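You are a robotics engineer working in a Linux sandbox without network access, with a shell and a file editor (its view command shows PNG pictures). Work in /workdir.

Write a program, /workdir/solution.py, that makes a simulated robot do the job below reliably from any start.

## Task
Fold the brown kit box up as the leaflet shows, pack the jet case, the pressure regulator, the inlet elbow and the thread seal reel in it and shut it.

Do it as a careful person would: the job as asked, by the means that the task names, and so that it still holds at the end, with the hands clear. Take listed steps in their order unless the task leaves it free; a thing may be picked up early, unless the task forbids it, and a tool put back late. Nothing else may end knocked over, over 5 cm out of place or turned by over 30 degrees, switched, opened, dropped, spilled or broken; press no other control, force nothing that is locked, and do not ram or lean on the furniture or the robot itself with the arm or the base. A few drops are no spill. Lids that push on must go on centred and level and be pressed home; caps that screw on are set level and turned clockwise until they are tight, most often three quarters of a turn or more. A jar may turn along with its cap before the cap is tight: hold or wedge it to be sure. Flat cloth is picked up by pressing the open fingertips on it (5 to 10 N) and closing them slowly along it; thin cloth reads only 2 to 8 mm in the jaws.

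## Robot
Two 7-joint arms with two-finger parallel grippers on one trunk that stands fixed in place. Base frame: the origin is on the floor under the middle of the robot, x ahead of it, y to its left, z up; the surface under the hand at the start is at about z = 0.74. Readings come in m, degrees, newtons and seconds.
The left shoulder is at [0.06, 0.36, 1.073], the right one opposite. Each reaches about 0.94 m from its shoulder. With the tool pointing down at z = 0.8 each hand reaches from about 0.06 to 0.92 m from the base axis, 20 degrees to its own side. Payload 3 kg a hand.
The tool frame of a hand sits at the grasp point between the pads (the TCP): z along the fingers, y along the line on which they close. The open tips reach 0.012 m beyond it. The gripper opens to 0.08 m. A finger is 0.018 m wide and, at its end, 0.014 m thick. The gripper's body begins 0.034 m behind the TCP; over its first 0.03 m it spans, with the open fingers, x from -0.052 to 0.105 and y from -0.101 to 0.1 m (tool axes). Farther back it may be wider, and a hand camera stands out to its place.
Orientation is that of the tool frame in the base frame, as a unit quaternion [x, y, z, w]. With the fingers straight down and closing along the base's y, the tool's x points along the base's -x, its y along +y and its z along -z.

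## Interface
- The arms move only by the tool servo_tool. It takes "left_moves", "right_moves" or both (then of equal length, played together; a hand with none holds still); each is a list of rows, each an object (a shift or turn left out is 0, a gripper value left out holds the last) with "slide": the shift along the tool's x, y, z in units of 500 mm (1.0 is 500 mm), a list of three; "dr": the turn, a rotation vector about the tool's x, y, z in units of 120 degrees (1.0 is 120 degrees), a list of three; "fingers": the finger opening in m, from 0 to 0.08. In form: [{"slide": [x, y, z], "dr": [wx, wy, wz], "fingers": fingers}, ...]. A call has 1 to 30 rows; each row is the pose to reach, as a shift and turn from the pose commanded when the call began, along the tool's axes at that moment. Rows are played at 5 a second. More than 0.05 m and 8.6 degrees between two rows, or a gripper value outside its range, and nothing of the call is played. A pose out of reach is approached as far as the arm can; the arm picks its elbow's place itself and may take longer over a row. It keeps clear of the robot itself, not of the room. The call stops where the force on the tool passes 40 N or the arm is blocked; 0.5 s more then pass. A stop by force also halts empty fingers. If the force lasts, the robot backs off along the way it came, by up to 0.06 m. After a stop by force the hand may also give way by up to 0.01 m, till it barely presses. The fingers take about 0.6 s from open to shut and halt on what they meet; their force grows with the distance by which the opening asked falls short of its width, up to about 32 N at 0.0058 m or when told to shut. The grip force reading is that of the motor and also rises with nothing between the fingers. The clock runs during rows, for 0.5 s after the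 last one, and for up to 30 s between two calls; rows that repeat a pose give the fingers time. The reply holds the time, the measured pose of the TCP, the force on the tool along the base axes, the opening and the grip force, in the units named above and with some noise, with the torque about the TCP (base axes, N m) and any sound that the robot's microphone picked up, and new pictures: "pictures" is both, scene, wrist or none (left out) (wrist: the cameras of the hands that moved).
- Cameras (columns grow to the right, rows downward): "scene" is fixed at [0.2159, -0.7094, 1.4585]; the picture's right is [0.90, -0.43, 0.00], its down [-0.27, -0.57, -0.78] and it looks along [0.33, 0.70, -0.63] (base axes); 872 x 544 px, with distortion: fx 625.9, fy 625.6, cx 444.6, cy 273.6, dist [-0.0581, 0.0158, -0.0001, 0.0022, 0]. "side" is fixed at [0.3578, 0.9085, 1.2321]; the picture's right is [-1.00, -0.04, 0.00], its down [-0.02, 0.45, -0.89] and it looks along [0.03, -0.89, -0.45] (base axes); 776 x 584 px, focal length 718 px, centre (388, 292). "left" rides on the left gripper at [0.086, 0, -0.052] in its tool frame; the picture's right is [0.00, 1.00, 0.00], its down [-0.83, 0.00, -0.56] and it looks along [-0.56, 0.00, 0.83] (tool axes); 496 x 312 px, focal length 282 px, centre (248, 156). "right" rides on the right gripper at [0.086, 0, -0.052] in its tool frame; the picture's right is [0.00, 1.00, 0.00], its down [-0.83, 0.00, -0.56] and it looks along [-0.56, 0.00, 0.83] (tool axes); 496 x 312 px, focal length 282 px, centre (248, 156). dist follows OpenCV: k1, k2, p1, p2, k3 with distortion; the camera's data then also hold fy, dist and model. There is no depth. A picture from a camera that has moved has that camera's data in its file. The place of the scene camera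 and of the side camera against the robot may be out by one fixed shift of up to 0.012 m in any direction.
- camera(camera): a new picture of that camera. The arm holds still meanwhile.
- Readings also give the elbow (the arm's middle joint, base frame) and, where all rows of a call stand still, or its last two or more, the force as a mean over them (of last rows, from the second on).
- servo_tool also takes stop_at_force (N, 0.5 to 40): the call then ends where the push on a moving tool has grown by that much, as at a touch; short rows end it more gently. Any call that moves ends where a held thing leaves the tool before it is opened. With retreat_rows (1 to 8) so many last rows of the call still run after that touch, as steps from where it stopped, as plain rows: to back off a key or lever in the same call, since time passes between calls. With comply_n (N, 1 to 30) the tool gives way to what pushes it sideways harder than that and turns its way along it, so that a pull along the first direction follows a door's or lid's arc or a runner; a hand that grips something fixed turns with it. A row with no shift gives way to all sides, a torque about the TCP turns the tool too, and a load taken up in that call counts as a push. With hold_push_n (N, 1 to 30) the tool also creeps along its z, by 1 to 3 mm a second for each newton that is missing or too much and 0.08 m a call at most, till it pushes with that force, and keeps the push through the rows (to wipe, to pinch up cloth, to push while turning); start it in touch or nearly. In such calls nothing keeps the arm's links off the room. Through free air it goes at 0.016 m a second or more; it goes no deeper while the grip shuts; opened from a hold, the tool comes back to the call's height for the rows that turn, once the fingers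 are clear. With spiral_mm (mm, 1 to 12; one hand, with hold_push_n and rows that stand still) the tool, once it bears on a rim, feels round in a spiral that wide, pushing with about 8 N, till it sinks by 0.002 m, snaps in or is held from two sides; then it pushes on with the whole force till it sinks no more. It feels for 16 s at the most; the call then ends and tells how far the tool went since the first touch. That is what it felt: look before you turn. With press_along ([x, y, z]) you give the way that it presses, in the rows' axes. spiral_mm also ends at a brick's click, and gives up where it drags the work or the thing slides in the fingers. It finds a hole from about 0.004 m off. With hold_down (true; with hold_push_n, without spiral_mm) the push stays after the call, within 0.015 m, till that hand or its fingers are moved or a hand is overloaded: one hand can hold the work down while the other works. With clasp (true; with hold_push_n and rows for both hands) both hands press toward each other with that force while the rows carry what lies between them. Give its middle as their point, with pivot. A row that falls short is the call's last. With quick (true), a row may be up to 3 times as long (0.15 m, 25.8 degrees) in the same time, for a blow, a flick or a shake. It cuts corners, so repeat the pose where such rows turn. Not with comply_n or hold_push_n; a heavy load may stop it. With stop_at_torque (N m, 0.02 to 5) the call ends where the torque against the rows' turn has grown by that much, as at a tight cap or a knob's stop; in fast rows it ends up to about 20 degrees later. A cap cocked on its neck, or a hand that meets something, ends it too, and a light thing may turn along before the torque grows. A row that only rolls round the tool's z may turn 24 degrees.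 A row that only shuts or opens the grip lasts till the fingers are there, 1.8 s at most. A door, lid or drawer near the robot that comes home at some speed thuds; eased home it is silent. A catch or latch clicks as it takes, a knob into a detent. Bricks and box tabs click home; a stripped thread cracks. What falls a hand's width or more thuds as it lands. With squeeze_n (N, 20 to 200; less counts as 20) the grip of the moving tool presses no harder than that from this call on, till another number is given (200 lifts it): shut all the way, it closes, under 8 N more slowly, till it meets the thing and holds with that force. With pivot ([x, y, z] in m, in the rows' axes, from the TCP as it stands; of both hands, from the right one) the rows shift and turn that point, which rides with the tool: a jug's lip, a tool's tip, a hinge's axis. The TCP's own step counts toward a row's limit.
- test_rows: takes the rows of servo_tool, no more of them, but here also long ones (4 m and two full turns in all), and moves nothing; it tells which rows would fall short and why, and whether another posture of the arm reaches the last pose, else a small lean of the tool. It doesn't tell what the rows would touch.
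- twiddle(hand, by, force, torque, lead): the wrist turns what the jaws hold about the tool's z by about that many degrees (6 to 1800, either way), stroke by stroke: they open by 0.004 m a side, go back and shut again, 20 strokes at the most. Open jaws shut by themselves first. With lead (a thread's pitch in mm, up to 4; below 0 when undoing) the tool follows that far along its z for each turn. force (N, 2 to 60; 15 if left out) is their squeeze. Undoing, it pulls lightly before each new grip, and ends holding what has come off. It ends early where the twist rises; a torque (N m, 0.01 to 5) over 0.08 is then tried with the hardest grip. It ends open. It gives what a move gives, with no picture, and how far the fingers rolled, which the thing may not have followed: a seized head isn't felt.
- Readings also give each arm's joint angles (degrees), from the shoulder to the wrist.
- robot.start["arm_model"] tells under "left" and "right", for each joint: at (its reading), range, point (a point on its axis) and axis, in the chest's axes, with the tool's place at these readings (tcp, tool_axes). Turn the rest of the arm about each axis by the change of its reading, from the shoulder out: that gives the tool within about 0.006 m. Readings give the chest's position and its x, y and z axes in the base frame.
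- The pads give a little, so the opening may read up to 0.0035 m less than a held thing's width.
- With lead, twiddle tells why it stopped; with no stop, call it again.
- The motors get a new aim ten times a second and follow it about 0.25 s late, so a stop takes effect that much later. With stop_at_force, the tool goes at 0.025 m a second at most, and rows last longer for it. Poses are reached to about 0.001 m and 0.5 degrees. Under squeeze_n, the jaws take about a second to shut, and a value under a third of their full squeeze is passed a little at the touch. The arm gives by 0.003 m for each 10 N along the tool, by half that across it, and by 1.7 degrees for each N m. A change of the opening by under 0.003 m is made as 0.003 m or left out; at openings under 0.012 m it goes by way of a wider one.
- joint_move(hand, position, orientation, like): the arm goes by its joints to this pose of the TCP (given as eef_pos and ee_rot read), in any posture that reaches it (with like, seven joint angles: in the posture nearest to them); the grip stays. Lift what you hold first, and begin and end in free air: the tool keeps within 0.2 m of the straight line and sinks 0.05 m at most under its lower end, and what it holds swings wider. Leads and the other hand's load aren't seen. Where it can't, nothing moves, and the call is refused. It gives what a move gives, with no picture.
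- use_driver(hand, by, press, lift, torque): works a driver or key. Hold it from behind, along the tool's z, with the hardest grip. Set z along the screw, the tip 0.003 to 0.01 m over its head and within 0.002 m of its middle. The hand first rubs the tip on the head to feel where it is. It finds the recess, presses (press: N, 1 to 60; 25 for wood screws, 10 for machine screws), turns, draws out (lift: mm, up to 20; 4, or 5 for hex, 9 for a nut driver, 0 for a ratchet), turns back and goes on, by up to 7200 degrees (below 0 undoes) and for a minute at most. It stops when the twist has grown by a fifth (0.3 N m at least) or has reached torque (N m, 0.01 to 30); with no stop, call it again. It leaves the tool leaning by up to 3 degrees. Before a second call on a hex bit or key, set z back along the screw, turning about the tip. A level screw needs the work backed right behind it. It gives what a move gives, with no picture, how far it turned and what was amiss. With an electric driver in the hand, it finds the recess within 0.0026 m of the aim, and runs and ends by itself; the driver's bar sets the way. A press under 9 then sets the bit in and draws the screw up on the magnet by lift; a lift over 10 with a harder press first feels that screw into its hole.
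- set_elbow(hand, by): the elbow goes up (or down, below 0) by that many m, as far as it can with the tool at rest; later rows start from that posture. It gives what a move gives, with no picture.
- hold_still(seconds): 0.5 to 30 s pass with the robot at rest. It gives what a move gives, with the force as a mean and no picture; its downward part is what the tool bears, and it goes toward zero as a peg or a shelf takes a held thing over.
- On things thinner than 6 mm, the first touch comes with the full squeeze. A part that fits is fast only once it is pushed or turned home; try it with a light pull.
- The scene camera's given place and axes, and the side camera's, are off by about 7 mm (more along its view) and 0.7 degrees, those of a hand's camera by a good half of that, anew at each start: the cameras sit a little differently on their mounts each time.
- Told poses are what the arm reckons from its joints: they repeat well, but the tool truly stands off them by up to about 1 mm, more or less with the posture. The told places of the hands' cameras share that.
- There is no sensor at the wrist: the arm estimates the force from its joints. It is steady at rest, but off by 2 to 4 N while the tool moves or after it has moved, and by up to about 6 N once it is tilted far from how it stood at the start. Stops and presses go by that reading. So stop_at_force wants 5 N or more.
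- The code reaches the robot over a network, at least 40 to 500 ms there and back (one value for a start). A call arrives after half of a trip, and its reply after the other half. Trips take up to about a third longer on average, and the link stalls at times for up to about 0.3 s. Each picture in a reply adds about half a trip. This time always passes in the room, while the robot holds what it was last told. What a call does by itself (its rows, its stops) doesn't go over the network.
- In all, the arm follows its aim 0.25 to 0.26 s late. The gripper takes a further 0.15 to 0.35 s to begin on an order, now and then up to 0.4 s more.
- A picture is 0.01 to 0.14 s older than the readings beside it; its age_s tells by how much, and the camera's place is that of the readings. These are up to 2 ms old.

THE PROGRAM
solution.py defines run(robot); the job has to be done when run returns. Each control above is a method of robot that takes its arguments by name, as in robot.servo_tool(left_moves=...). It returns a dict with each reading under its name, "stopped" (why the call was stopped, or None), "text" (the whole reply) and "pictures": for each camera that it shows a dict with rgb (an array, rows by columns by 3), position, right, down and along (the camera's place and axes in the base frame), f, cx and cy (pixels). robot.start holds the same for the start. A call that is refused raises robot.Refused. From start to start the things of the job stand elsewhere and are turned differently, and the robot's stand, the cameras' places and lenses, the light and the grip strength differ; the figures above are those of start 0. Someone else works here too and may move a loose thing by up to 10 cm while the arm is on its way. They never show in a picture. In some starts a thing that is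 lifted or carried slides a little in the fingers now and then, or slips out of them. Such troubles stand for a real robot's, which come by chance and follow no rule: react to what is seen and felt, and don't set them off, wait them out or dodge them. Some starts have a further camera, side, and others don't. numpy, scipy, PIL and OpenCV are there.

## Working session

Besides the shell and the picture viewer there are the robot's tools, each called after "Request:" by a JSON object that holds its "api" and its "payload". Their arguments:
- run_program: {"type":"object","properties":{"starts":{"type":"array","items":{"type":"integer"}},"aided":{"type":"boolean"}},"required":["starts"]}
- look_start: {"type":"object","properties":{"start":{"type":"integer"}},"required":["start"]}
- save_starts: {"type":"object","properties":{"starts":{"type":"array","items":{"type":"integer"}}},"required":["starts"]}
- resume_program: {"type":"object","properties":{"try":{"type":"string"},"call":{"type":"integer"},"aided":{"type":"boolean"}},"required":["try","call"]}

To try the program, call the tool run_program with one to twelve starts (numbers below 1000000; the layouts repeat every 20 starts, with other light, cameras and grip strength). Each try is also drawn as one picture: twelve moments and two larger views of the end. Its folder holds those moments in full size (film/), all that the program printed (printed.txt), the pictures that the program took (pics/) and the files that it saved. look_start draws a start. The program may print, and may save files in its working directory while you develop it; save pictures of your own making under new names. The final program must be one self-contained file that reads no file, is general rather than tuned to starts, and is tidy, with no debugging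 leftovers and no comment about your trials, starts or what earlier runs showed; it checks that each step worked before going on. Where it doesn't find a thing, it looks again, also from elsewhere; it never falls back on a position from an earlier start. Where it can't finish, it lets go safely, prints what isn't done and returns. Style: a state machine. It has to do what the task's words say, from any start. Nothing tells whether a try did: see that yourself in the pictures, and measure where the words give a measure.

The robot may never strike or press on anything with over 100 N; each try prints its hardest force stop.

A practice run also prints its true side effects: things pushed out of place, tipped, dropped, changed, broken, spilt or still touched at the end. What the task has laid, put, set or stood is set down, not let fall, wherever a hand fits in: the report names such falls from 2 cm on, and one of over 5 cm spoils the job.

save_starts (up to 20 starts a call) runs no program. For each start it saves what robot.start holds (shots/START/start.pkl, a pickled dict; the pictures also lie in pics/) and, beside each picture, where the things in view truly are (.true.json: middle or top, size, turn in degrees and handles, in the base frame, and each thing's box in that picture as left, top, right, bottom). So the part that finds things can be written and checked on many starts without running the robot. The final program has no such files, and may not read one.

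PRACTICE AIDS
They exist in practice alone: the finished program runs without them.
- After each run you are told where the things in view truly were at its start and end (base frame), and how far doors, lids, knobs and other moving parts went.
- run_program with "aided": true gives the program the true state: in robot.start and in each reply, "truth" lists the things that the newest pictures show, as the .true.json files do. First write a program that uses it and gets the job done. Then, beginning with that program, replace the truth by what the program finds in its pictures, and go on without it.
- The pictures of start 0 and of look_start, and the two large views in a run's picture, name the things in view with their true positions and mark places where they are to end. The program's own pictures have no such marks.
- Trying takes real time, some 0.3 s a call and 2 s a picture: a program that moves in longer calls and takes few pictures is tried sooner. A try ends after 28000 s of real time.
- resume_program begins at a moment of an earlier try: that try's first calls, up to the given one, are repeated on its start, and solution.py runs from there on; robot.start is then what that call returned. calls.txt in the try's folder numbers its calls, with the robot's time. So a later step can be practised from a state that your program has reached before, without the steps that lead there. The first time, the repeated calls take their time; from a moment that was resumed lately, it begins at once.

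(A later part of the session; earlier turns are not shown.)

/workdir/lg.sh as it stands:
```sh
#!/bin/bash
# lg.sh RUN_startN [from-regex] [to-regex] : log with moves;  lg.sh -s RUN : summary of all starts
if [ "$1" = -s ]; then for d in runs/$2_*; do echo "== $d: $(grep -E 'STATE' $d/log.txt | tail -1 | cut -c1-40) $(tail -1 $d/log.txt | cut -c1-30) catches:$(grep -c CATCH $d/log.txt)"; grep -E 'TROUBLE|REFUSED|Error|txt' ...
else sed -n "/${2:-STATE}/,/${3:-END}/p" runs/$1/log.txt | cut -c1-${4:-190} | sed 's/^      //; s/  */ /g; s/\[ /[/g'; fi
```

```bash
cd /workdir && ./lg.sh 055_start3 STATE END 260; for r in 048 052 053 054; do ./lg.sh ${r}_start3 '#216' '#221' 200; done; sed -n 1,80p f3.py
```

```text
#215 t355 STATE roll_over
#216 t360 s r [0.1 -194.8 51.4] F[-1.9 -0.3 -1.6] w59.5 q[32 19 -24 148 84 47 -68] B[0.436, -0.047, 0.741]1.0 IW=3 WT=46 RBE=79 LBE=79 FW=32 LFE=81 RFE=80
#217 t366 s r [-0.3 -67.4 27.3] F[-0.4 3.1 2.9] w24.0 q[68 27 -27 142 43 18 1] IW=57 FW=90 WT=99 LFE=90 RFE=90 LS=90 RS=90
#218 t367 s r [0.4 -71.1 27.9] F[0.3 0.1 1.5] w7.8 q[67 27 -27 142 44 18 -1] B[0.437, -0.042, 0.742]1.0 IW=102 WT=78
#218 t367 txt ['stopped in row 1 (left hand): the force on the tool passed its limit at 40 N (the readings are from after the stop); the commanded pose is now the measured one']
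#218 t367 TROUBLE roll_over stopped in row 1 (left hand): the force on the tool passed its limit at 40 N (the readings are from after the stop); the commanded pose is now the measured one ['roll_over', 'move', 'play']
#218 t367 END
#216 t360 s r [-0.2 -194.9 50.7] F[-1.8 -0.6 -2. ] w59.5 q[32 19 -24 148 84 48 -68] B[0.436, -0.047, 0.741]1.0 IW=3 WT=46 RBE=79 LBE=79 FW=32 LFE=81 RFE=80
#217 t366 s r [-0.5 -67.1 27.5] F[-0.5 0.9 2. ] w24.2 q[68 27 -28 142 43 18 1] IW=56 FW=90 WT=99 LFE=91 RFE=91 LS=90
#217 t366 txt ['stopped in row 25 (right hand): the held thing left the tool; the commanded pose is now the measured one']
#218 t367 s l [0.1 122.4 17.2] F[0. 2.9 29. ] w79.7 q[25 28 7 137 104 31 22]
#219 t368 s r [-0.3 -68.5 26.9] F[-1.4 4.4 2.5] w23.8 q[68 27 -27 142 44 18 0] IW=58
#220 t370 s r [0.7 -76.3 29. ] F[-3. -5.6 8.6] w7.7 q[68 27 -28 142 43 18 0] IW=108 WT=72 RS=90
#222 t372 s r [0.8 -76.2 29. ] F[-0.1 0.5 3.8] w8.2 q[73 28 -33 142 37 20 7] IW=103 WT=77
#224 t374 s r [0.9 -75.8 29.7] F[-0.9 4.4 1.9] w9.3 q[79 31 -38 141 32 23 13] IW=98 WT=83
#224 t374 txt ['heard: click, click']
#226 t376 s r [0.8 -75.9 28.2] F[-5.7 1. 13.5] w9.4 q[79 31 -38 141 32 23 13]
#228 t379 s r [1.4 -75.8 31.6] F[-0.2 0.1 0.5] w30.2 q[77 29 -36 142 33 22 11]
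#228 t379 txt ["right hand out of reach, approached as far as the arm can: row 1 (row 1: the arm can't take that pose from this posture; short by 0.0 m and 3.0 degrees)"]
#228 t379 TROUBLE roll_over the right arm does not reach ['roll_over', 'grip', 'move', 'play']
#228 t379 END
#216 t360 s r [0.3 -194.7 50.9] F[-1.5 -0.5 -1.6] w59.5 q[32 19 -24 148 83 47 -68] B[0.436, -0.047, 0.741]1.0 IW=3 WT=46 RBE=79 LBE=79 FW=32 LFE=81 RFE=80
#217 t366 s r [-0.4 -67.7 28.2] F[-0.3 1.6 0.3] w22.7 q[68 27 -28 142 43 19 1] IW=58 FW=90 WT=99 LFE=91 RFE=91 LS=91 RS=90
#217 t366 txt ['stopped in row 25 (right hand): the held thing left the tool; the commanded pose is now the measured one']
#218 t368 s l [0.1 122.4 17.2] F[-0.7 3. 28.8] w79.7 q[25 28 7 137 104 31 22]
#219 t368 s r [0.5 -68.4 27.1] F[-1.8 5.2 2.9] w22.6 q[68 28 -28 142 44 19 0]
#220 t370 s r [0.7 -74.5 29. ] F[-2.6 -1.4 6.5] w10.9 q[66 27 -27 142 45 17 -2] IW=102 WT=72
#222 t372 s r [0.9 -76. 28.7] F[-0.2 -0.9 2.8] w8.0 q[73 28 -33 142 38 20 6] WT=77
#224 t374 s r [0.8 -75.7 30.1] F[-1.4 2.9 2.4] w9.1 q[79 31 -38 141 32 23 13] IW=98 WT=83
#224 t374 txt ['heard: click, click']
#226 t377 s r [0.9 -75.8 29.6] F[-1.3 1.2 -1.2] w29.8 q[79 31 -38 141 32 23 12]
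#227 t381 s r [0.4 -77.4 96. ] F[0.6 -0.1 0. ] w80.0 q[49 12 -22 146 88 38 -144]
#228 t385 s r [0.2 -76.3 67.4] F[-6.9 0.7 32.8] w80.0 q[48 18 -21 144 93 40 -148] WT=94 IW=85
#229 t387 s r [0.2 -200.8 182.2] F[-0.5 0.5 -1. ] w0.0 q[35 -11 -20 156 -7 34 -69]
#230 t387 fit n166 sh0.000 (0.437,-0.049,1.0) err(-0.2,-1.5,-0.0) tilt0 front=86 top=90/94 inner=90/85 Sf=90/90 EfF=85 EfB=83/79 Sn=91/90 EnF=85 EnB=83/79
#230 t387 STATE back_wall
#231 t392 s l [-14.6 260. 153.6] F[0.3 0.5 1.6] w0.0 q[18 -8 4 160 24 25 -19]
#231 t392 s r [-14.2 -170.6 174.6] F[-0.2 -0.2 -1.4] w0.0 q[35 -10 -14 157 -5 33 -44]
#232 t394 s l [-19.8 279.9 170.8] F[0.6 -0.2 1. ] w0.0 q[16 -12 4 160 2 32 -40]
#232 t394 s r [-19.6 -160.5 171.7] F[-1.1 1. 0.1] w0.0 q[34 -10 -12 158 -4 32 -35]
#236 t394 fit n336 sh0.000 (0.435,-0.047,0.9) err(-1.3,-1.1,-0.1) tilt0 front=86/90 top=88/94 inner=91/85 flap=-2/0 Sf=90/90 EfF=85 EfB=83 Sn=92/90 EnF=85/90 EnB=83
#237 t400 s r [-11.9 71. 120.8] F[-1.7 -0.8 -0.4] w79.8 q[48 15 0 136 74 20 29]
#238 t402 s r [-9.9 153.6 46. ] F[-1.9 0.4 0.5] w79.8 q[46 33 5 120 104 23 41]
#239 t405 s r [-9.5 153.7 17.3] F[-5.4 -4.6 21.9] w79.8 q[48 38 4 118 107 24 37]
#240 t407 s l [0.2 329.9 141.4] F[0.8 -0.1 1.7] w0.0 q[16 -7 -4 160 -1 26 -77]
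#242 t407 fit n139 sh0.000 (0.436,-0.046,1.0) err(-0.1,-0.2,-0.0) tilt0 front=86 top=88/94 inner=91/85 Sf=90/90 EfF=85 EfB=83/79 Sn=92/90 EnF=85 EnB=83/79
#243 t411 s l [50.2 297.5 25.2] F[0.3 0.5 2.2] w60.3 q[15 22 0 147 12 10 4]
#244 t413 s l [50.5 294.8 13.9] F[-0.6 5.2 6. ] w61.0 q[16 24 0 146 12 9 5]
#245 t415 s l [50.4 288.4 13.6] F[1. 10.7 6.9] w61.8 q[17 25 0 146 12 9 6]
#246 t416 s l [50.8 287.7 13.8] F[0.6 17.2 7.6] w62.6 q[18 25 0 146 12 9 6]
#247 t417 s l [51.3 286.6 13.7] F[1.5 19. 7.5] w62.7 q[18 25 0 146 12 9 7]
#248 t418 s l [51.7 285.5 13.8] F[2.6 20.9 7.1] w63.0 q[18 25 0 146 12 9 7]
#249 t418 s l [51.7 285.5 13.8] F[2.8 20.6 7. ] w63.0 q[18 25 0 146 12 9 7]
#250 t423 s l [50. 294.9 61.6] F[1.6 -0.2 0.6] w60.3 q[17 16 -1 149 11 15 6] LF=9
#251 t426 s l [-0. 329.6 141.9] F[1.7 0.2 -0.1] w0.0 q[15 -6 -3 160 0 26 -77]
#253 t426 fit n135 sh0.000 (0.436,-0.048,0.6) err(-0.5,-0.0,-0.4) tilt0 front=86 top=88/94 inner=91/85 flap=8/9 Sf=90/90 EfF=85 EfB=83/79 Sn=92/90 EnF=85 EnB=83/79
#254 t430 s l [50.9 296.7 25.6] F[1.5 1.4 1.2] w60.2 q[17 22 0 147 15 10 2]
#255 t432 s l [50.3 294.9 13.8] F[-0.6 5.4 8. ] w60.8 q[18 25 -1 146 15 9 3]
#256 t434 s l [50.6 288.4 13.8] F[-0.9 8.3 8.7] w61.1 q[19 25 -1 146 15 9 4]
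#257 t435 s l [50.6 287.6 13.9] F[-0.9 14.9 9.3] w62.1 q[19 25 -1 146 15 9 4]
#258 t436 s l [50.7 286.9 13.8] F[0.9 20.8 9.5] w62.9 q[20 25 -2 146 15 9 5]
#259 t437 s l [51. 286. 13.8] F[4.5 21.3 5.2] w63.0 q[20 25 -2 146 15 9 5]
#260 t438 s l [51.1 285.6 13.8] F[2.6 22.9 9.5] w63.2 q[20 25 -2 146 15 9 5]
#261 t442 s l [50. 295.6 61.3] F[0.8 -0.3 1.4] w60.2 q[20 16 -3 149 13 15 4] LF=31
#262 t445 s l [0.1 329.7 141.8] F[0.7 0.9 0.5] w0.0 q[17 -6 -5 160 -1 26 -77]
#264 t445 fit n136 sh0.000 (0.436,-0.049,0.5) err(-0.3,-0.5,0.5) tilt0 front=86 top=88/94 inner=91/85 flap=29/31 Sf=90/90 EfF=85 EfB=83/79 Sn=92/90 EnF=85 EnB=83/79
#265 t450 s l [50.2 296.5 16.6] F[0.4 0.3 1.6] w60.2 q[16 24 0 146 14 9 4]
#266 t453 s l [49.9 247.1 45. ] F[0.6 3.4 1.4] w60.6 q[18 20 2 145 5 14 16] LF=91
#267 t454 s l [50.7 276.2 30.3] F[0.5 1.6 0.8] w29.8 q[19 22 -1 146 3 12 16] LF=69
#268 t456 s l [50.7 276.4 30.8] F[1.2 2.2 2.2] w2.2 q[19 22 -1 146 3 12 16] LF=90
#269 t460 s r [-3.8 -54.4 120.4] F[-0.5 0.1 -0.9] w79.8 q[34 8 -4 147 84 34 -72]
#270 t462 s r [0.5 -128.7 129.7] F[-1.1 1.1 -0.2] w79.8 q[27 3 -8 152 75 38 -138]
#271 t464 s r [-0.1 -76.7 95.7] F[-0.1 1.1 1.4] w79.8 q[30 11 -4 147 86 34 -143]
#272 t467 s r [0.8 -76.8 67.6] F[-6.3 -2.7 23.4] w79.8 q[33 16 -7 145 91 36 -148]
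#273 t471 s l [49.9 79.3 230.2] F[3. 2.5 0.9] w2.2 q[40 9 0 122 -9 56 46] B[0.437, -0.042, 0.759]1.0 LF=-6 L=80
#275 t476 s l [50.3 260.7 134. ] F[1.3 1.4 4.9] w2.2 q[25 5 -9 147 54 31 -31] B[0.437, -0.04, 0.748]1.0 LF=24 L=46
#276 t477 s l [50.3 259.8 133.7] F[1.1 -0. 2.6] w49.9 q[25 5 -9 147 53 32 -30] B[0.438, -0.041, 0.753]1.0 LF=21 L=36
#277 t478 s l [49.8 284.4 187.4] F[0.8 1.5 1.3] w49.9 q[23 -4 -12 149 41 37 -22]
#278 t482 s l [0.4 309.9 251.5] F[1.8 1. 0.6] w0.0 q[26 -22 -11 154 -6 48 -70] BW=-3
#280 t482 fit n157 sh0.001 (0.437,-0.045,0.7) err(-1.0,-3.9,-0.3) tilt10 front=86/89 top=88/94 inner=91/85 back=39/-3 lid=-1/35 flap=27/21 Sf=87/90 EfF=85 EfB=83/80 Sn=89/90 EnF=85/90 EnB=83/79
#280 t482 STATE wings
#281 t487 s l [0.4 272.2 228.4] F[0.8 0.3 2.5] w79.8 q[20 -18 -7 157 34 40 5] B[0.438, -0.04, 0.756]1.0
#282 t490 s l [0.1 248.3 192.5] F[1.5 1.1 3.6] w79.8 q[19 -10 -6 156 63 44 51]
#283 t497 s l [0.3 309.1 16.9] F[-6.4 -0.3 35.3] w79.8 q[15 24 -10 146 85 45 16] LF=13 L=-17
#284 t500 s r [-0.6 -21.2 146. ] F[-0.6 -1.6 -1.4] w79.8 q[37 6 -3 145 81 32 -129] B[0.438, -0.045, 0.743]1.0 LF=2 L=-3
#285 t502 s r [-0.3 -81.4 252.7] F[0. 0.5 0.3] w0.0 q[28 -12 4 144 1 47 -60] BW=-1
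#287 t502 fit n225 sh0.000 (0.437,-0.045,0.9) err(-0.9,-0.0,-0.1) tilt2 front=86/90 top=88/94 inner=91/85 lid=0/-3 flap=0/2 Sf=88 EfF=86 EfB=83/79 Sn=89/90 EnF=86/90 EnB=83/79
#288 t504 s r [39.6 89. 172.6] F[-0.3 0.7 -0.5] w0.0 q[35 18 10 120 -4 42 -43]
#290 t504 fit n87 sh0.000 (0.435,-0.045,0.6) err(-2.9,-0.1,-0.4) tilt1 front=86 top=88/94 inner=91/85 lid=0/-3 flap=0/2 Sf=86/90 Wf=2/0 EfF=86 EfB=83/79 Sn=89/90 EnF=86 EnB=80/79
#291 t507 s r [103.8 206.8 26.1] F[0.4 0.9 -1.2] w80.0 q[42 53 7 84 -6 44 -40]
#292 t510 s r [100.3 207.1 13.8] F[1.9 0.4 3.9] w79.8 q[42 54 7 84 -6 43 -40] LF=-0 L=0
#293 t511 s r [95.7 206.5 14.3] F[9.1 4.1 -0.7] w80.0 q[42 53 7 86 -7 42 -39]
#294 t512 s r [95.2 206. 14.5] F[12.9 2.1 -0.6] w80.2 q[42 53 7 86 -7 41 -39] B[0.435, -0.045, 0.741]0.0
#295 t513 s r [93.8 204.9 14.9] F[15.2 2.5 -0.7] w80.2 q[42 53 6 87 -7 41 -39] B[0.432, -0.045, 0.741]0.0 RLW=2
#296 t514 s r [93. 204.4 15.2] F[16.7 2.4 -1.1] w80.2 q[42 52 6 87 -7 41 -39]
#297 t518 s r [102.6 207.1 61.7] F[-0.6 2.1 0.1] w80.0 q[41 49 8 86 -6 47 -40] RLW=11
#298 t521 s r [40.4 89.8 172. ] F[-0.2 2.3 0.5] w0.0 q[35 18 10 120 -4 42 -43]
#300 t521 fit n109 sh0.000 (0.430,-0.045,-0.3) err(-1.3,-0.3,-0.3) tilt0 front=86 top=88/94 inner=91/85 Sf=89/90 Wf=10/11 EfF=86 EfB=83/79 Sn=90/90 EnF=86 EnB=78/79
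#301 t524 s r [103.2 208.4 26.8] F[-0.7 1.4 0.1] w79.5 q[42 53 7 85 -6 44 -39]
#302 t526 s r [99.5 208.5 13.9] F[-0.2 0.7 1.9] w79.5 q[42 54 7 85 -7 43 -39]
#303 t527 s r [94.9 207.9 15.4] F[5.2 3.9 0.8] w80.0 q[42 53 7 86 -7 42 -38] RLW=13
#304 t528 s r [94.8 208. 16.9] F[7.8 3.1 2.6] w80.0 q[42 53 7 87 -7 42 -38]
#305 t529 s r [93.9 207.6 18.3] F[13.9 3.7 3. ] w80.0 q[42 52 7 87 -7 41 -38] RLW=17
#306 t530 s r [93.5 207.4 18.2] F[15.5 3.3 3.7] w80.2 q[42 52 7 88 -7 41 -38]
#307 t534 s r [101.7 208.2 62.1] F[0.2 -0.1 0.1] w79.5 q[41 49 8 86 -6 47 -39] LF=2 RLW=32 L=-3
#308 t536 s r [40. 89.7 173.2] F[-0.4 -0.4 -1. ] w0.0 q[36 17 8 121 -4 42 -43]
#310 t536 fit n84 sh0.000 (0.429,-0.045,-0.5) err(-1.3,-0.2,0.5) tilt1 front=86 top=88/94 inner=91/85 lid=0/-3 flap=0/2 Sf=88/90 Wf=27/32 EfF=86 EfB=82/79 Sn=88/90 EnF=86 EnB=78/79
#311 t539 s r [103.6 208.3 17.2] F[0.1 0.4 -0.6] w80.0 q[41 54 8 85 -7 43 -39]
#312 t542 s r [54.1 207.8 46.1] F[3.5 -0.8 1. ] w80.0 q[44 45 7 96 -6 40 -36] RLW=91
#313 t544 s r [25.9 208.4 30.1] F[1.6 -1. 3.4] w79.8 q[46 45 8 100 -6 37 -34] LF=-0 L=0 RLW=153
#314 t545 s r [23.4 207.9 27.8] F[3.8 1.2 0.5] w80.0 q[46 45 8 100 -7 37 -33] RLW=159
#315 t546 s r [22.8 207.8 26.8] F[2.5 1.4 1.9] w80.0 q[46 45 8 100 -7 36 -33]
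#316 t546 s r [22.7 208.4 24.5] F[1.5 1.4 2.9] w80.0 q[46 45 7 100 -7 36 -33] RLW=164
#317 t547 s r [22.6 207.8 22.4] F[-1.1 1.7 3. ] w79.8 q[46 45 7 100 -7 36 -33] RLW=168
#318 t548 s r [22.8 208. 20.7] F[-1.5 0.8 3. ] w79.8 q[46 46 7 100 -7 36 -33] RLW=171
#320 t552 s r [78.1 207.5 77.4] F[-0.6 1.5 -0.8] w80.0 q[42 44 8 92 -6 45 -37] RLW=97
#321 t553 s r [40.3 89.5 172.7] F[0.4 3. 0.7] w0.0 q[35 17 9 122 -4 42 -42]
#323 t553 fit n120 sh0.000 (0.431,-0.045,-0.1) err(-0.2,0.3,-0.1) tilt0 front=86 top=88/94 inner=91/85 Sf=89/90 Wf=96/97 EfF=86 EfB=83/79 Sn=90/90 EnF=86 EnB=77/79
#324 t555 s r [-39.8 90. 172.7] F[1.1 1.9 0.1] w0.0 q[38 10 12 132 -4 38 -37]
#326 t555 fit n126 sh0.000 (0.430,-0.046,-0.3) err(-0.7,-0.6,-0.3) tilt0 front=86 top=88/94 inner=91/85 Sf=90/90 Wf=96/97 EfF=86 EfB=80/79 Sn=90/90 Wn=2/0 EnF=86 EnB=77/79
#327 t558 s r [-102.5 207.9 26.6] F[0.5 -1.1 -0.5] w80.0 q[54 37 8 117 -15 27 -16]
#328 t560 s r [-97.8 207.9 13.8] F[-1.6 0.8 2.1] w80.0 q[54 39 8 116 -15 26 -16]
#329 t562 s r [-94.1 207.9 13.6] F[-10. -0.2 3.7] w80.0 q[53 39 8 115 -15 26 -17]
#330 t563 s r [-92.6 207.6 13.7] F[-13.1 0.3 4.6] w80.0 q[53 39 8 115 -15 26 -17] B[0.435, -0.045, 0.741]0.0
#331 t564 s r [-91.4 207.6 13.8] F[-15.3 -0.9 5.2] w80.0 q[53 39 8 115 -15 26 -18]
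#332 t564 s r [-90.1 207.6 13.8] F[-15.7 -2.4 4.6] w80.0 q[52 39 8 115 -15 27 -18] B[0.439, -0.044, 0.741]1.0
#333 t569 s r [-100.8 207.7 62.3] F[-0.7 1.1 0.2] w80.0 q[52 32 10 118 -14 30 -16] B[0.442, -0.043, 0.741]1.0 LLW=10
#334 t570 s r [-39.5 90.2 172.8] F[-1.1 0.2 -0.5] w0.0 q[38 10 13 132 -4 38 -36]
#336 t570 fit n123 sh0.000 (0.441,-0.044,1.0) err(-1.3,-1.5,-0.0) tilt0 front=86 top=88/94 inner=91/85 Sf=90 Wf=97/97 EfF=86 EfB=79/79 Sn=90/90 Wn=11/10 EnF=86/90 EnB=76/79
#337 t573 s r [-102.2 208. 26.3] F[-0.9 0.7 0. ] w79.8 q[53 37 8 117 -15 26 -18]
#338 t576 s r [-98.7 208.4 14. ] F[-1.5 3.1 1.6] w80.0 q[53 39 8 116 -15 26 -18]
#339 t577 s r [-93.8 207.6 13.8] F[-9.1 0.4 3.9] w80.0 q[52 39 9 115 -15 26 -19]
#340 t578 s r [-93.5 207.6 13.8] F[-14.9 -1.1 3.6] w80.0 q[52 39 9 115 -15 26 -19]
#341 t579 s r [-92.6 207.8 13.8] F[-17.1 -2.7 4.6] w80.2 q[52 39 9 115 -15 26 -19]
#342 t580 s r [-92.2 207.8 13.8] F[-17.5 -2.6 4.9] w80.2 q[52 39 9 115 -15 26 -20]
#343 t580 s r [-92. 207.5 13.8] F[-18. -2.6 4.9] w80.2 q[52 39 9 115 -15 26 -20] B[0.445, -0.043, 0.741]1.0
#344 t585 s r [-101.2 207.9 61.6] F[0.9 2. 0.3] w79.8 q[52 32 10 118 -14 30 -19] LLW=31 L=-3
#345 t587 s r [-38.3 89.6 173. ] F[0.2 1. 0.4] w0.0 q[37 10 13 131 -4 38 -38]
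#347 t587 fit n110 sh0.000 (0.444,-0.043,1.3) err(-2.4,0.0,-0.7) tilt1 front=86 top=88/94 inner=91 lid=0/-3 flap=0/2 Sf=86/90 Wf=95/97 EfF=86 EfB=79/79 Sn=91/90 Wn=31/31 EnF=86/90 EnB=77/79
#348 t589 s r [-102. 207.9 18.5] F[-1. 0.4 -0.2] w79.7 q[52 38 9 116 -16 26 -18]
#349 t592 s r [-52.5 207.9 45.6] F[-4.9 1.8 1. ] w80.0 q[48 38 10 111 -14 31 -23] LLW=91
#350 t594 s r [-24.7 207.8 29.6] F[-3.9 1.3 2.9] w80.0 q[46 42 10 107 -15 32 -26] L=0 LLW=153
#351 t595 s r [-21.3 208.5 28.9] F[-3.5 1.2 1.8] w80.0 q[46 42 10 106 -15 32 -26] LLW=157
#352 t596 s r [-20.5 207.9 26.5] F[-0.9 1.6 3.1] w79.7 q[46 42 10 106 -15 32 -26] LLW=161
#353 t597 s r [-20.3 208.1 24.9] F[-0.4 1. 3.1] w79.5 q[46 42 10 106 -15 32 -26] LLW=165
#354 t598 s r [-20.8 208. 22.6] F[0.8 0.7 3.7] w79.5 q[46 43 9 106 -15 31 -26] LLW=168
#355 t598 s r [-21.1 207.5 20.1] F[0.8 1.3 4.4] w79.5 q[46 43 9 106 -15 31 -26] LLW=172
#357 t602 s r [-76.6 206.9 76.8] F[-0.2 0.7 -0.8] w79.7 q[48 32 12 116 -14 33 -21] LLW=98
#358 t604 s r [-39.3 89.3 172.6] F[-1.2 -0.2 -0.5] w0.0 q[35 11 15 131 -5 38 -38]
#360 t604 fit n119 sh0.000 (0.444,-0.044,1.2) err(-1.4,-0.6,0.2) tilt0 front=86 top=88/94 inner=91/85 Sf=89/90 Wf=97/97 EfF=86 EfB=78/79 Sn=91/90 Wn=99/98 EnF=86 EnB=77/79
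#360 t604 STATE flap
#361 t606 s r [0.9 -77.6 96. ] F[-1.3 -0.8 -0.2] w79.5 q[-1 14 27 145 80 29 -141]
#362 t609 s r [1. -76.3 67.6] F[-3.8 -1. 22.7] w79.5 q[0 20 27 143 83 26 -146]
#363 t613 s l [0.4 253.3 166.3] F[0.6 1.1 2.4] w79.8 q[20 -5 -8 155 67 42 47] LF=10
#364 t617 s l [0.3 288.5 218.6] F[1.1 0.9 2.6] w0.0 q[19 -17 -6 157 23 38 -20]
#365 t620 s l [-0.4 309.8 251.5] F[1.5 0.3 1.6] w0.0 q[22 -21 -9 154 -4 48 -72]
#367 t620 fit n218 sh0.000 (0.445,-0.041,1.5) err(-0.0,2.4,-0.5) tilt0 front=86/90 top=88/94 inner=91/85 lid=-2 flap=18/10 Sf=90/90 Wf=98/97 EfF=86 EfB=78/79 Sn=90/90 Wn=98/98 EnF=86/90 EnB=77/79
< truncated lines 158-258 >
...w79.8 q[47 45 7 99 -6 37 -33] RLW=161
#323 t550 s r [22.8 208.7 24.8] F[-1.1 2.7 3.6] w79.8 q[46 46 7 99 -6 36 -33] RLW=164
#324 t551 s r [22.4 208.5 22.2] F[-1.3 1.4 3.2] w79.8 q[47 46 7 99 -6 36 -33] RLW=168
#325 t551 s r [22.7 208.2 20.3] F[-2.2 1.7 3.4] w79.8 q[46 46 7 99 -6 36 -33] RLW=172
#327 t555 s r [78.5 208.3 76.5] F[-1.2 1.6 -0.5] w79.8 q[43 45 8 91 -5 46 -37] RLW=98
#328 t557 s r [39.9 90.1 172.8] F[-1.3 0.5 1.5] w0.0 q[36 17 9 121 -3 42 -42]
#330 t557 fit n120 sh0.000 (0.427,-0.041,-0.9) err(-1.1,0.1,0.1) tilt0 front=87 top=88/82 inner=91/97 back=0/-2 Sf=89/89 Wf=96/98 EfF=85 EfB=84/79 Sn=89/89 EnF=86 EnB=77/79
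#331 t559 s r [-39.1 90.4 172.9] F[-0.1 -0.7 -1. ] w0.0 q[39 10 12 132 -3 38 -36]
#333 t559 fit n122 sh0.000 (0.427,-0.041,-1.1) err(-1.4,-0.5,-0.1) tilt0 front=87 top=88/82 inner=91/97 back=0/-2 Sf=89/89 Wf=97/98 EfF=85 EfB=82/79 Sn=89/89 Wn=2/0 EnF=86 EnB=77/79
#334 t561 s r [-102.5 209. 26.6] F[-1. 1.7 0.2] w79.5 q[54 37 8 116 -14 27 -15]
#335 t564 s r [-98.8 208.2 13.7] F[-2.8 0.8 0.6] w79.7 q[54 39 8 115 -14 26 -16]
#336 t565 s r [-92.7 208.1 13.8] F[-7.1 -0.2 1.5] w80.0 q[54 39 8 114 -14 27 -16] B[0.43, -0.04, 0.742]-1.0
#337 t566 s r [-91.1 207.9 13.7] F[-10.1 -2. 2.2] w80.0 q[53 40 8 114 -14 27 -17] B[0.433, -0.04, 0.742]-1.0
#338 t567 s r [-89.3 208. 13.8] F[-14.1 -4.2 2.8] w80.0 q[53 40 8 114 -14 27 -17] B[0.436, -0.04, 0.742]0.0
#339 t568 s r [-88.4 208.1 13.7] F[-15.5 -4. 2.8] w80.0 q[53 40 8 114 -14 27 -18]
#340 t572 s r [-101. 208.3 62.3] F[0.3 0.3 -0.4] w79.5 q[53 32 10 117 -13 30 -16] B[0.44, -0.039, 0.742]0.0 LLW=4
#341 t574 s r [-39.1 90.2 172.7] F[-1.1 1.5 0.7] w0.0 q[39 10 13 132 -4 38 -35]
#343 t574 fit n122 sh0.000 (0.438,-0.040,0.3) err(-1.7,-0.8,0.3) tilt0 front=87 top=88/82 inner=91/97 back=0/-2 Sf=88 Wf=96/98 EfF=85 EfB=81/79 Sn=90/89 Wn=6/4 EnF=86/90 EnB=78/79
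#344 t577 s r [-102.9 208.7 26.5] F[0.7 1. 0. ] w80.0 q[54 37 8 116 -14 27 -17]
#345 t579 s r [-98.4 208.3 13.8] F[-1.5 0.5 1.5] w80.0 q[53 39 8 114 -15 26 -17]
#346 t580 s r [-94.2 209.2 13.7] F[-8.5 -0.3 2.4] w80.0 q[53 40 8 114 -15 27 -18]
#347 t582 s r [-93.8 209.2 13.7] F[-13.5 -2. 3.3] w80.0 q[53 40 8 114 -15 27 -18]
#348 t582 s r [-92.1 208.9 13.8] F[-16.5 -2.1 4.3] w80.2 q[52 40 9 114 -15 27 -19] B[0.443, -0.039, 0.742]1.0
#349 t583 s r [-91.9 208.9 13.8] F[-17.1 -3.3 4.8] w80.2 q[52 40 9 113 -15 27 -19]
#350 t584 s r [-90.8 208.8 13.7] F[-18. -5.2 4.9] w80.2 q[52 40 9 113 -15 27 -19] B[0.446, -0.038, 0.742]1.0
#351 t589 s r [-101. 208.3 61.9] F[0.3 -0.4 0.6] w80.0 q[52 33 10 117 -14 31 -18] LLW=29
#352 t591 s r [-39.2 89.7 172.6] F[0.1 2.7 0.7] w0.0 q[37 11 13 131 -4 39 -37]
#354 t591 fit n126 sh0.000 (0.445,-0.039,1.4) err(-1.6,-0.7,0.4) tilt0 front=87 top=88/82 inner=91/97 back=0/-2 Sf=88 Wf=96/98 EfF=85 EfB=80/79 Sn=90/89 Wn=30/29 EnF=86/90 EnB=78/79
#355 t594 s r [-102.6 209. 18.9] F[-0.8 1.4 -0.2] w80.0 q[53 38 9 115 -16 26 -18]
#356 t596 s r [-52.4 207.6 46.7] F[-4.5 -0.4 3. ] w80.0 q[48 38 10 110 -14 32 -23] LLW=90
#357 t598 s r [-24.5 207.9 30.9] F[-2.2 1.6 3.4] w80.0 q[47 42 10 106 -14 32 -26] LLW=151
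#358 t599 s r [-21.8 207.7 28.2] F[-3.8 2.4 3.1] w80.0 q[46 42 10 106 -14 32 -26] LLW=158
#359 t600 s r [-21.3 207.7 27. ] F[-1.8 2.8 4.5] w80.0 q[46 42 10 106 -14 32 -26] LLW=160
#360 t601 s r [-20.5 207.6 25.2] F[-0.3 2.2 4.8] w79.8 q[46 43 9 105 -14 32 -26] LLW=164
#361 t602 s r [-21. 207.9 22.6] F[-0.2 0.8 3.1] w79.8 q[47 43 9 105 -15 32 -26] LLW=168
#362 t602 s r [-20.6 208. 20.7] F[0.9 1.8 3.3] w79.8 q[47 43 9 105 -15 32 -26] LLW=171
#364 t606 s r [-77.2 207.4 76.6] F[-0.3 0.1 -0.1] w80.0 q[49 32 12 115 -14 33 -21] LLW=97
#365 t608 s r [-39.4 89.7 173.2] F[-0.5 1. 0.9] w0.0 q[35 11 15 130 -4 39 -38]
#367 t608 fit n121 sh0.000 (0.445,-0.039,1.1) err(-0.9,-0.6,0.1) tilt0 front=87 top=88/82 inner=91/97 back=0/-2 Sf=89/89 Wf=98/98 EfF=85 EfB=79/79 Sn=90/89 Wn=98/97 EnF=86 EnB=78/79
#367 t608 STATE flap
#368 t610 s r [-0.1 -76.3 96.4] F[-0.2 -0.8 0.3] w80.0 q[-2 14 29 145 80 28 -140]
#369 t613 s r [0.8 -77.2 68.4] F[-3.7 -0.5 14.4] w80.0 q[1 20 26 143 84 26 -146]
#370 t614 s r [0.8 -77.2 68.2] F[-5.6 -0.5 23.9] w80.0 q[0 20 26 143 84 26 -146]
#371 t618 s l [-0. 253.3 167.4] F[1.1 1.3 2.2] w79.5 q[-16 -5 26 154 68 45 45] LF=11
#372 t622 s l [0.9 288.6 219.2] F[0.2 0.4 2.2] w0.0 q[-13 -18 25 155 36 43 -31]
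#373 t625 s l [0.5 310. 252.2] F[1.2 0.9 0.8] w0.0 q[-8 -23 21 153 11 48 -84]
#375 t625 fit n220 sh0.000 (0.446,-0.035,1.4) err(-0.7,3.1,0.4) tilt0 front=87/90 top=88/82 inner=91/97 back=2/-2 lid=-3 flap=22/11 Sf=89/89 Wf=98/98 EfF=85 EfB=79/79 Sn=89/89 Wn=98/97 EnF=86/90 EnB
#376 t630 s l [1. 351.4 96. ] F[-0.5 1.7 4.3] w60.5 q[-16 21 -3 144 68 75 -75] L=3
#376 t630 txt ['stopped in row 23 (left hand): the force on the tool passed its limit at 40 N (the readings are from after the stop); the commanded pose is now the measured one']
#376 t630 TROUBLE flap stopped in row 23 (left hand): the force on the tool passed its limit at 40 N (the readings are from after the stop); the commanded pose is now the measured one ['flap', 'travel
#376 t630 END
#216 t360 s r [0.3 -194.7 50.9] F[-1.5 -0.5 -1.6] w59.5 q[32 19 -24 148 83 47 -68] B[0.436, -0.047, 0.741]1.0 IW=3 WT=46 RBE=79 LBE=79 FW=32 LFE=81 RFE=80
#217 t366 s r [-0.4 -67.7 28.2] F[-0.3 1.6 0.3] w22.7 q[68 27 -28 142 43 19 1] IW=58 FW=90 WT=99 LFE=91 RFE=91 LS=91 RS=90
#217 t366 txt ['stopped in row 25 (right hand): the held thing left the tool; the commanded pose is now the measured one']
#218 t368 s l [0.1 122.4 17.2] F[-0.7 3. 28.8] w79.7 q[25 28 7 137 104 31 22]
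#219 t368 s r [0.6 -68.4 27.2] F[-2. 5.2 3.2] w22.6 q[68 28 -28 142 44 18 0]
#220 t370 s r [0.7 -74.7 29. ] F[-3. -2.3 7.7] w10.4 q[67 27 -27 142 45 17 -1] IW=104 WT=71
#222 t372 s r [0.7 -76. 28.9] F[-2.5 2. 2.5] w8.2 q[73 28 -33 142 38 20 6] WT=76
#224 t374 s r [0.6 -75.4 30.1] F[-1.2 3.7 1.8] w9.1 q[79 31 -38 141 32 23 13] IW=98 WT=82
#225 t375 txt ['heard: click, click']
#226 t377 s r [0.9 -75.6 29.5] F[-1.3 1.4 -1.2] w29.8 q[79 31 -38 141 32 23 13]
#227 t381 s r [0.1 -77. 96. ] F[0.8 -0. 0. ] w80.0 q[50 12 -23 146 88 38 -144]
#228 t384 s r [0.9 -77.1 68.3] F[-1.6 -1.1 16.2] w80.0 q[48 18 -22 144 93 40 -148]
#229 t385 s r [1. -76.6 68.1] F[-3.5 -0.8 24.6] w80.0 q[48 18 -22 144 93 40 -148] IW=96
#230 t388 s r [-0.1 -201.1 182.6] F[0. 2. -0.9] w0.0 q[36 -12 -21 156 -7 34 -69]
#231 t388 fit n165 sh0.000 (0.437,-0.048,0.9) err(-0.3,-1.5,-0.1) tilt0 front=86 top=90/84 inner=90/96 Sf=91/90 EfF=85 EfB=83/79 Sn=91/91 EnF=85 EnB=83/79
#232 t390 s l [0.7 266.3 44.1] F[0.2 0.9 3. ] w79.7 q[14 18 -2 148 86 39 22]
#233 t393 s l [0.7 265.8 17.2] F[-2.5 0.8 23.1] w79.7 q[13 23 -1 146 90 39 17]
#234 t394 s l [0.7 265.8 17.2] F[-3.2 0.9 26.6] w79.7 q[13 23 -1 146 90 39 17]
#237 t398 s r [53.5 82. 40.6] F[-0.7 0.9 0.1] w40.0 q[54 34 -11 118 13 28 43]
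#238 t400 s r [54. 84.1 41.2] F[-0.6 4. -0.2] w2.1 q[54 35 -11 118 13 28 43]
#239 t402 s r [72.3 42. 42.4] F[-1.8 9.8 0.4] w1.9 q[37 32 1 122 -1 26 -19] RBE=148 BW=-3
#241 t408 s r [53.6 72.6 41.6] F[-1.5 3.5 2.4] w2.1 q[51 33 -8 120 10 27 29] RBE=96
#242 t409 s r [53.3 71.1 40.8] F[-1.4 1. 0.5] w30.1 q[51 33 -8 120 10 27 29] RBE=86
#242 t409 held 3
#243 t410 s r [52.8 70.9 69.9] F[0.7 0.1 -1.3] w30.1 q[52 29 -9 122 9 30 29]
#244 t412 s r [54.1 81.4 40.2] F[-2.4 1.3 0.9] w40.2 q[53 34 -10 119 12 28 44]
#245 t414 s r [54.2 83.2 40.8] F[-0.3 5.1 -0.9] w2.1 q[53 34 -10 118 12 28 43] RBE=81
#246 t416 s r [72.5 42.1 41.2] F[-4.4 8.7 1.2] w2.1 q[36 32 2 121 -2 26 -18] RBE=146
#248 t429 s r [53.6 71.5 40.9] F[0.5 3.4 0.4] w2.1 q[50 33 -8 120 9 27 30] RBE=96
#249 t430 s r [53.5 70.4 40.5] F[-0.2 2.7 0.2] w30.1 q[50 33 -8 120 9 27 29] RBE=87
#249 t430 held 10
#250 t431 s r [53.2 70.2 70.8] F[-0.9 2. -2. ] w30.1 q[50 29 -8 121 8 30 30]
#251 t433 s r [-45. 83.5 45.1] F[-0.2 0.8 0.9] w40.2 q[58 26 -7 133 7 21 34]
#252 t434 s r [-45.7 84.3 45.8] F[0.1 3.6 0.4] w1.8 q[58 26 -7 133 8 21 34] LBE=81
#253 t439 s r [-75.4 28.5 45.5] F[-1.3 6.5 0.4] w1.8 q[73 22 -20 144 26 17 95] LBE=156
#255 t445 s r [-44.6 70.3 45.5] F[-1.1 2.7 2.1] w1.8 q[59 25 -8 135 10 20 46] LBE=96
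#256 t446 s r [-44.6 69.4 45.4] F[-1. 0.5 1.8] w29.8 q[58 25 -8 135 10 20 46] LBE=90
#256 t446 held 3
#257 t447 s r [-45.1 69.8 75.7] F[0.1 1.4 -1. ] w29.8 q[60 20 -10 136 8 24 47]
#258 t449 s r [-45.8 83.2 45.1] F[-1.5 2. 0.4] w39.8 q[58 26 -7 133 9 21 33]
#259 t450 s r [-45.9 84.1 45.9] F[-1. 4.3 0.8] w1.8 q[58 26 -7 133 9 21 33] LBE=81
#260 t454 s r [-75.2 28.7 45.9] F[0.8 5.5 1.3] w1.8 q[74 22 -21 144 26 17 94] LBE=156
#262 t467 s r [-45.1 70.6 45.6] F[-0.5 4.2 0.5] w1.8 q[60 25 -9 135 11 21 46] LBE=96
#263 t468 s r [-44.5 69.7 45.6] F[-1.3 -0.1 0.2] w29.8 q[61 25 -10 135 12 21 45] LBE=93
#263 t468 held 10
#264 t469 s r [-45. 69.5 75.5] F[1.3 1.1 -1. ] w29.8 q[62 21 -12 136 10 24 46]
#264 t469 STATE back_wall
#265 t474 s l [-14.4 296.2 153.2] F[1. 1.3 1.1] w0.0 q[14 -10 2 162 24 27 -24]
#265 t474 s r [-26.4 -101. 153.5] F[-0.4 2. 0.7] w0.0 q[48 -4 -18 154 -2 30 -12]
#266 t476 s l [-19.6 280.5 171.1] F[0.6 0.1 1.9] w0.0 q[15 -12 6 160 2 32 -41]
#266 t476 s r [-19.6 -161.1 172.1] F[0.9 2.5 -1.1] w0.0 q[44 -11 -23 158 -8 32 -32]
#270 t476 fit n342 sh0.000 (0.435,-0.047,0.8) err(-1.3,-1.4,-0.2) tilt0 front=86/90 top=88/84 inner=91/96 Sf=90/90 EfF=85 EfB=83 Sn=92/90 EnF=86/90 EnB=83/93
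#271 t481 s r [-11.7 70.7 121. ] F[-0.8 -0.5 0.8] w79.5 q[58 16 -11 136 78 23 27]
#272 t484 s r [-9.3 153.4 45.7] F[-0.8 -1.1 0. ] w79.5 q[58 33 -6 120 106 28 43]
#273 t486 s r [-9.1 153.3 17.3] F[-2.2 -2.9 12.8] w79.7 q[57 38 -6 118 109 29 40]
#274 t487 s r [-9.1 153.3 17.1] F[-4.1 -4.6 22.2] w79.7 q[57 38 -6 118 109 29 39]
#275 t488 s r [-9.1 153.3 17.1] F[-4.8 -5.2 24.9] w79.7 q[57 38 -6 118 109 29 39]
#276 t490 s l [0. 329.7 141.2] F[1.4 -0.2 1.8] w0.0 q[14 -6 -2 160 -1 26 -77]
#278 t490 fit n140 sh0.000 (0.436,-0.047,0.8) err(-0.2,-1.0,-0.2) tilt0 front=86 top=88/84 inner=91/96 Sf=90/90 EfF=85 EfB=83/87 Sn=92/90 EnF=86 EnB=83/93
#279 t494 s l [50.1 297.4 24.9] F[-0.3 -0.1 1.5] w60.2 q[14 22 1 147 11 10 5]
#280 t496 s l [50.7 295.1 13.8] F[-0.7 4.5 6.5] w60.8 q[15 24 1 146 11 8 6]
#281 t498 s l [50.6 288.7 13.7] F[1.5 10.7 7.1] w61.6 q[16 25 0 146 11 9 7]
#282 t499 s l [50.8 288.1 13.9] F[1.5 17.4 7.7] w62.4 q[17 25 0 146 11 9 8]
#283 t500 s l [51.2 287.2 13.6] F[2.1 20.1 7.9] w62.7 q[17 25 0 146 11 9 8] BW=-0
#284 t501 s l [51.2 287.2 13.6] F[2.8 20.4 7.9] w62.7 q[17 25 0 146 11 9 8]
#285 t501 s l [51.6 286.4 13.8] F[3.7 21.8 8.1] w62.9 q[17 25 0 146 11 9 8]
#286 t506 s l [49.5 295.8 61.8] F[1. -0. 1.1] w60.2 q[16 15 0 149 10 15 6] LF=12
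#287 t509 s l [-0.1 329.6 141.4] F[2.1 0.4 0.8] w0.0 q[13 -6 -2 160 0 26 -77]
#289 t509 fit n140 sh0.000 (0.436,-0.049,0.5) err(-0.3,-0.5,-0.5) tilt0 front=86 top=88/84 inner=91/96 flap=10/12 Sf=90/90 EfF=85 EfB=83/87 Sn=91/90 EnF=86 EnB=83/93
#290 t513 s l [49.8 297.1 25.8] F[0.5 1.1 2.3] w59.7 q[14 22 2 147 10 10 6]
#291 t515 s l [50.1 294.8 13.8] F[-0.9 4.4 6.9] w60.2 q[15 25 1 146 10 9 7]
#292 t517 s l [50.3 288.1 13.9] F[-0.9 8. 7.9] w60.8 q[16 25 1 146 10 9 8]
#293 t518 s l [50.6 287.1 13.7] F[-1.3 15. 8.7] w61.8 q[16 25 1 146 10 9 8]
#294 t519 s l [50.8 286.5 13.8] F[0.8 20.2 8.6] w62.6 q[16 25 0 146 10 9 8]
#295 t520 s l [51.4 285.6 14. ] F[2.6 19.5 6.1] w62.4 q[16 25 1 146 10 9 8]
#296 t521 s l [51.5 285.4 14. ] F[4.2 22. 7.8] w62.7 q[16 25 1 146 10 9 8]
#297 t525 s l [49.7 295.4 61.9] F[0.7 -0.5 0.7] w59.5 q[15 16 0 149 9 15 7] LF=32
#298 t529 s l [0.2 329.8 141.6] F[1.1 1.8 1.7] w0.0 q[12 -6 -1 160 0 26 -78]
#300 t529 fit n134 sh0.000 (0.435,-0.049,0.3) err(-0.8,0.0,0.3) tilt0 front=86 top=88/84 inner=91/96 flap=30/32 Sf=90/90 EfF=85 EfB=83/87 Sn=91/90 EnF=86 EnB=83/93
#301 t533 s l [50.8 296.1 17.4] F[1.2 1. 3.5] w60.0 q[14 24 2 146 9 9 7]
#302 t536 s l [49.8 246.9 45.3] F[0.9 3.8 1.2] w60.5 q[18 20 3 145 4 14 17] LF=91
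#303 t538 s l [50.1 276. 30.2] F[0.4 2. 0. ] w30.6 q[18 22 0 146 2 12 16] LF=68
#304 t539 s l [50.4 276.5 30.9] F[2.1 3.8 0.8] w2.2 q[18 22 -1 146 2 12 16] LF=90
#305 t540 s l [50.4 287.4 29.1] F[0.5 2. 5.3] w2.2 q[-31 30 41 147 24 8 -18] LF=68
#306 t544 s r [-3.7 -54.8 119.9] F[-1.6 0.7 -1.6] w79.5 q[44 8 -15 148 86 35 -73]
#307 t547 s r [1.1 -128.3 130.1] F[0.3 -0.1 0. ] w79.5 q[37 3 -18 152 75 38 -138]
#308 t548 s r [1. -77.2 96.3] F[-0.9 -1.2 -0.1] w79.5 q[46 12 -19 147 87 37 -143]
#309 t551 s r [1. -77.1 68.2] F[-4. -1. 15.2] w79.7 q[45 17 -18 145 92 38 -148]
#310 t552 s r [1.1 -76.7 68.1] F[-5.3 -0.6 23.4] w79.7 q[45 17 -18 145 92 38 -148]
#311 t553 s r [1.1 -76.5 67.9] F[-6.7 -0.8 27.7] w79.7 q[44 17 -18 145 93 39 -148]
#312 t558 s l [49.9 79.6 228.7] F[-0.5 2. 1.5] w2.1 q[-17 17 60 121 -26 60 57] LF=10 L=10 BW=80
#314 t563 s l [50.2 257.3 134.5] F[-0.3 1.2 1.3] w2.2 q[-44 9 60 149 29 23 -10] LF=39 L=0
#315 t565 s l [49.5 257.5 135.5] F[0.6 1.8 1.5] w50.2 q[-44 8 60 149 29 24 -10]
#316 t569 s l [0.1 309.8 252.2] F[-0.8 -1. 0.8] w0.0 q[-29 -29 44 153 26 52 -95] BW=30
#317 t570 t l [0.2 310. 252. ] F[0.1 -1.2 0.7] w0.0 q[-12 -24 28 154 15 49 -86]
#317 t570 txt ['left hand out of reach, approached as far as the arm can: row 1']
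#319 t570 fit n290 sh0.000 (0.435,-0.047,0.3) err(-0.6,0.8,0.3) tilt0 front=86/90 top=88/84 inner=91/95 back=32/30 lid=-2/-0 flap=25/37 Sf=91/90 EfF=85 EfB=83/87 Sn=91/90 EnF=86/90 EnB=83/93
#319 t570 STATE wings
#319 t570 END
DOWN=frame(-Z,-X)
def run(robot):
    b=Bot(robot); b.see('start',upd=True); h='right'
    RL=rot(X,-40)@frame(-Z,-Y)
    hold(b,'left',(0,0.122,0.002),RL,(-0.0088,0,TIP),0.008)
    R=rot(X,1.8)@DOWN
    P=lambda y,z,st=0.04: b.at((0,y,z+0.0005),R,(0,-0.04,TIP))+(0.08,st)
    arc=lambda a,r: P(-0.078-r*cs(a)[0],r*cs(a)[1],0.01)
    b.go(h,P(-0.191,0.09),P(-0.191,0.01)); b.sync(h)
    for k in range(3):
        b.go(h,P(-0.191,0.003,0.01),P(-0.191,-0.001,0.001),P(-0.181,-0.001,0.002),log=True)
        b.go(h,*[arc(a,0.102) for a in np.linspace(0,20,5)])
        b.go(h,*[arc(a,0.101) for a in np.linspace(25,45,5)],log=True)
        A=b.see('lift',('right',))
        if A.get('FW',0)>15: break
        b.go(h,P(-0.191,0.09))
    b.go(h,arc(55,0.088),arc(70,0.08),arc(88,0.075),log=True); b.see('push',('right',))
    b.go(h,P(-0.13,0.07,0.02),P(-0.17,0.07),P(-0.2,0.13),P(-0.25,0.13)); b.see('rel',('right',))
    def Q(y,z,t,w,st=0.008): return b.at((0,y,z),rot(X,t)@DOWN,(0,-w/2,TIP))+(w,st)
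    b.go(h,Q(-0.25,0.1,35,0.04,0.04),Q(-0.22,0.03,35,0.04,0.04))
    b.go(h,Q(-0.15,0.03,35,0.04),Q(-0.125,0.035,35,0.04),Q(-0.10,0.035,35,0.04),Q(-0.081,0.032,35,0.04),Q(-0.081,0.03,15,0.04),Q(-0.081,0.024,0,0.034),Q(-0.081,0.018,0,0.024),log=True); b.see('v6',('right',))
    for k in range(3):
        b.go(h,Q(-0.080,0.018,0,0.012)[:2]+(0.0,)); b.r.hold_still(seconds=1); b.n+=1; b.grip(h,0.0,log=True); b.see('v7',('right',))
        if b.last['right_gripper_width']<0.011: break
        b.by(h,[0,0,0.003],log=True); b.see('up',('right',))
        if b.last['right_gripper_width']<0.011: break
        b.go(h,Q(-0.081,0.018,0,0.024))
    b.grip(h,0.03); b.by(h,[0,0,0.07]); b.by('left',[0,0,0.07]); b.see('end',('right',))
```

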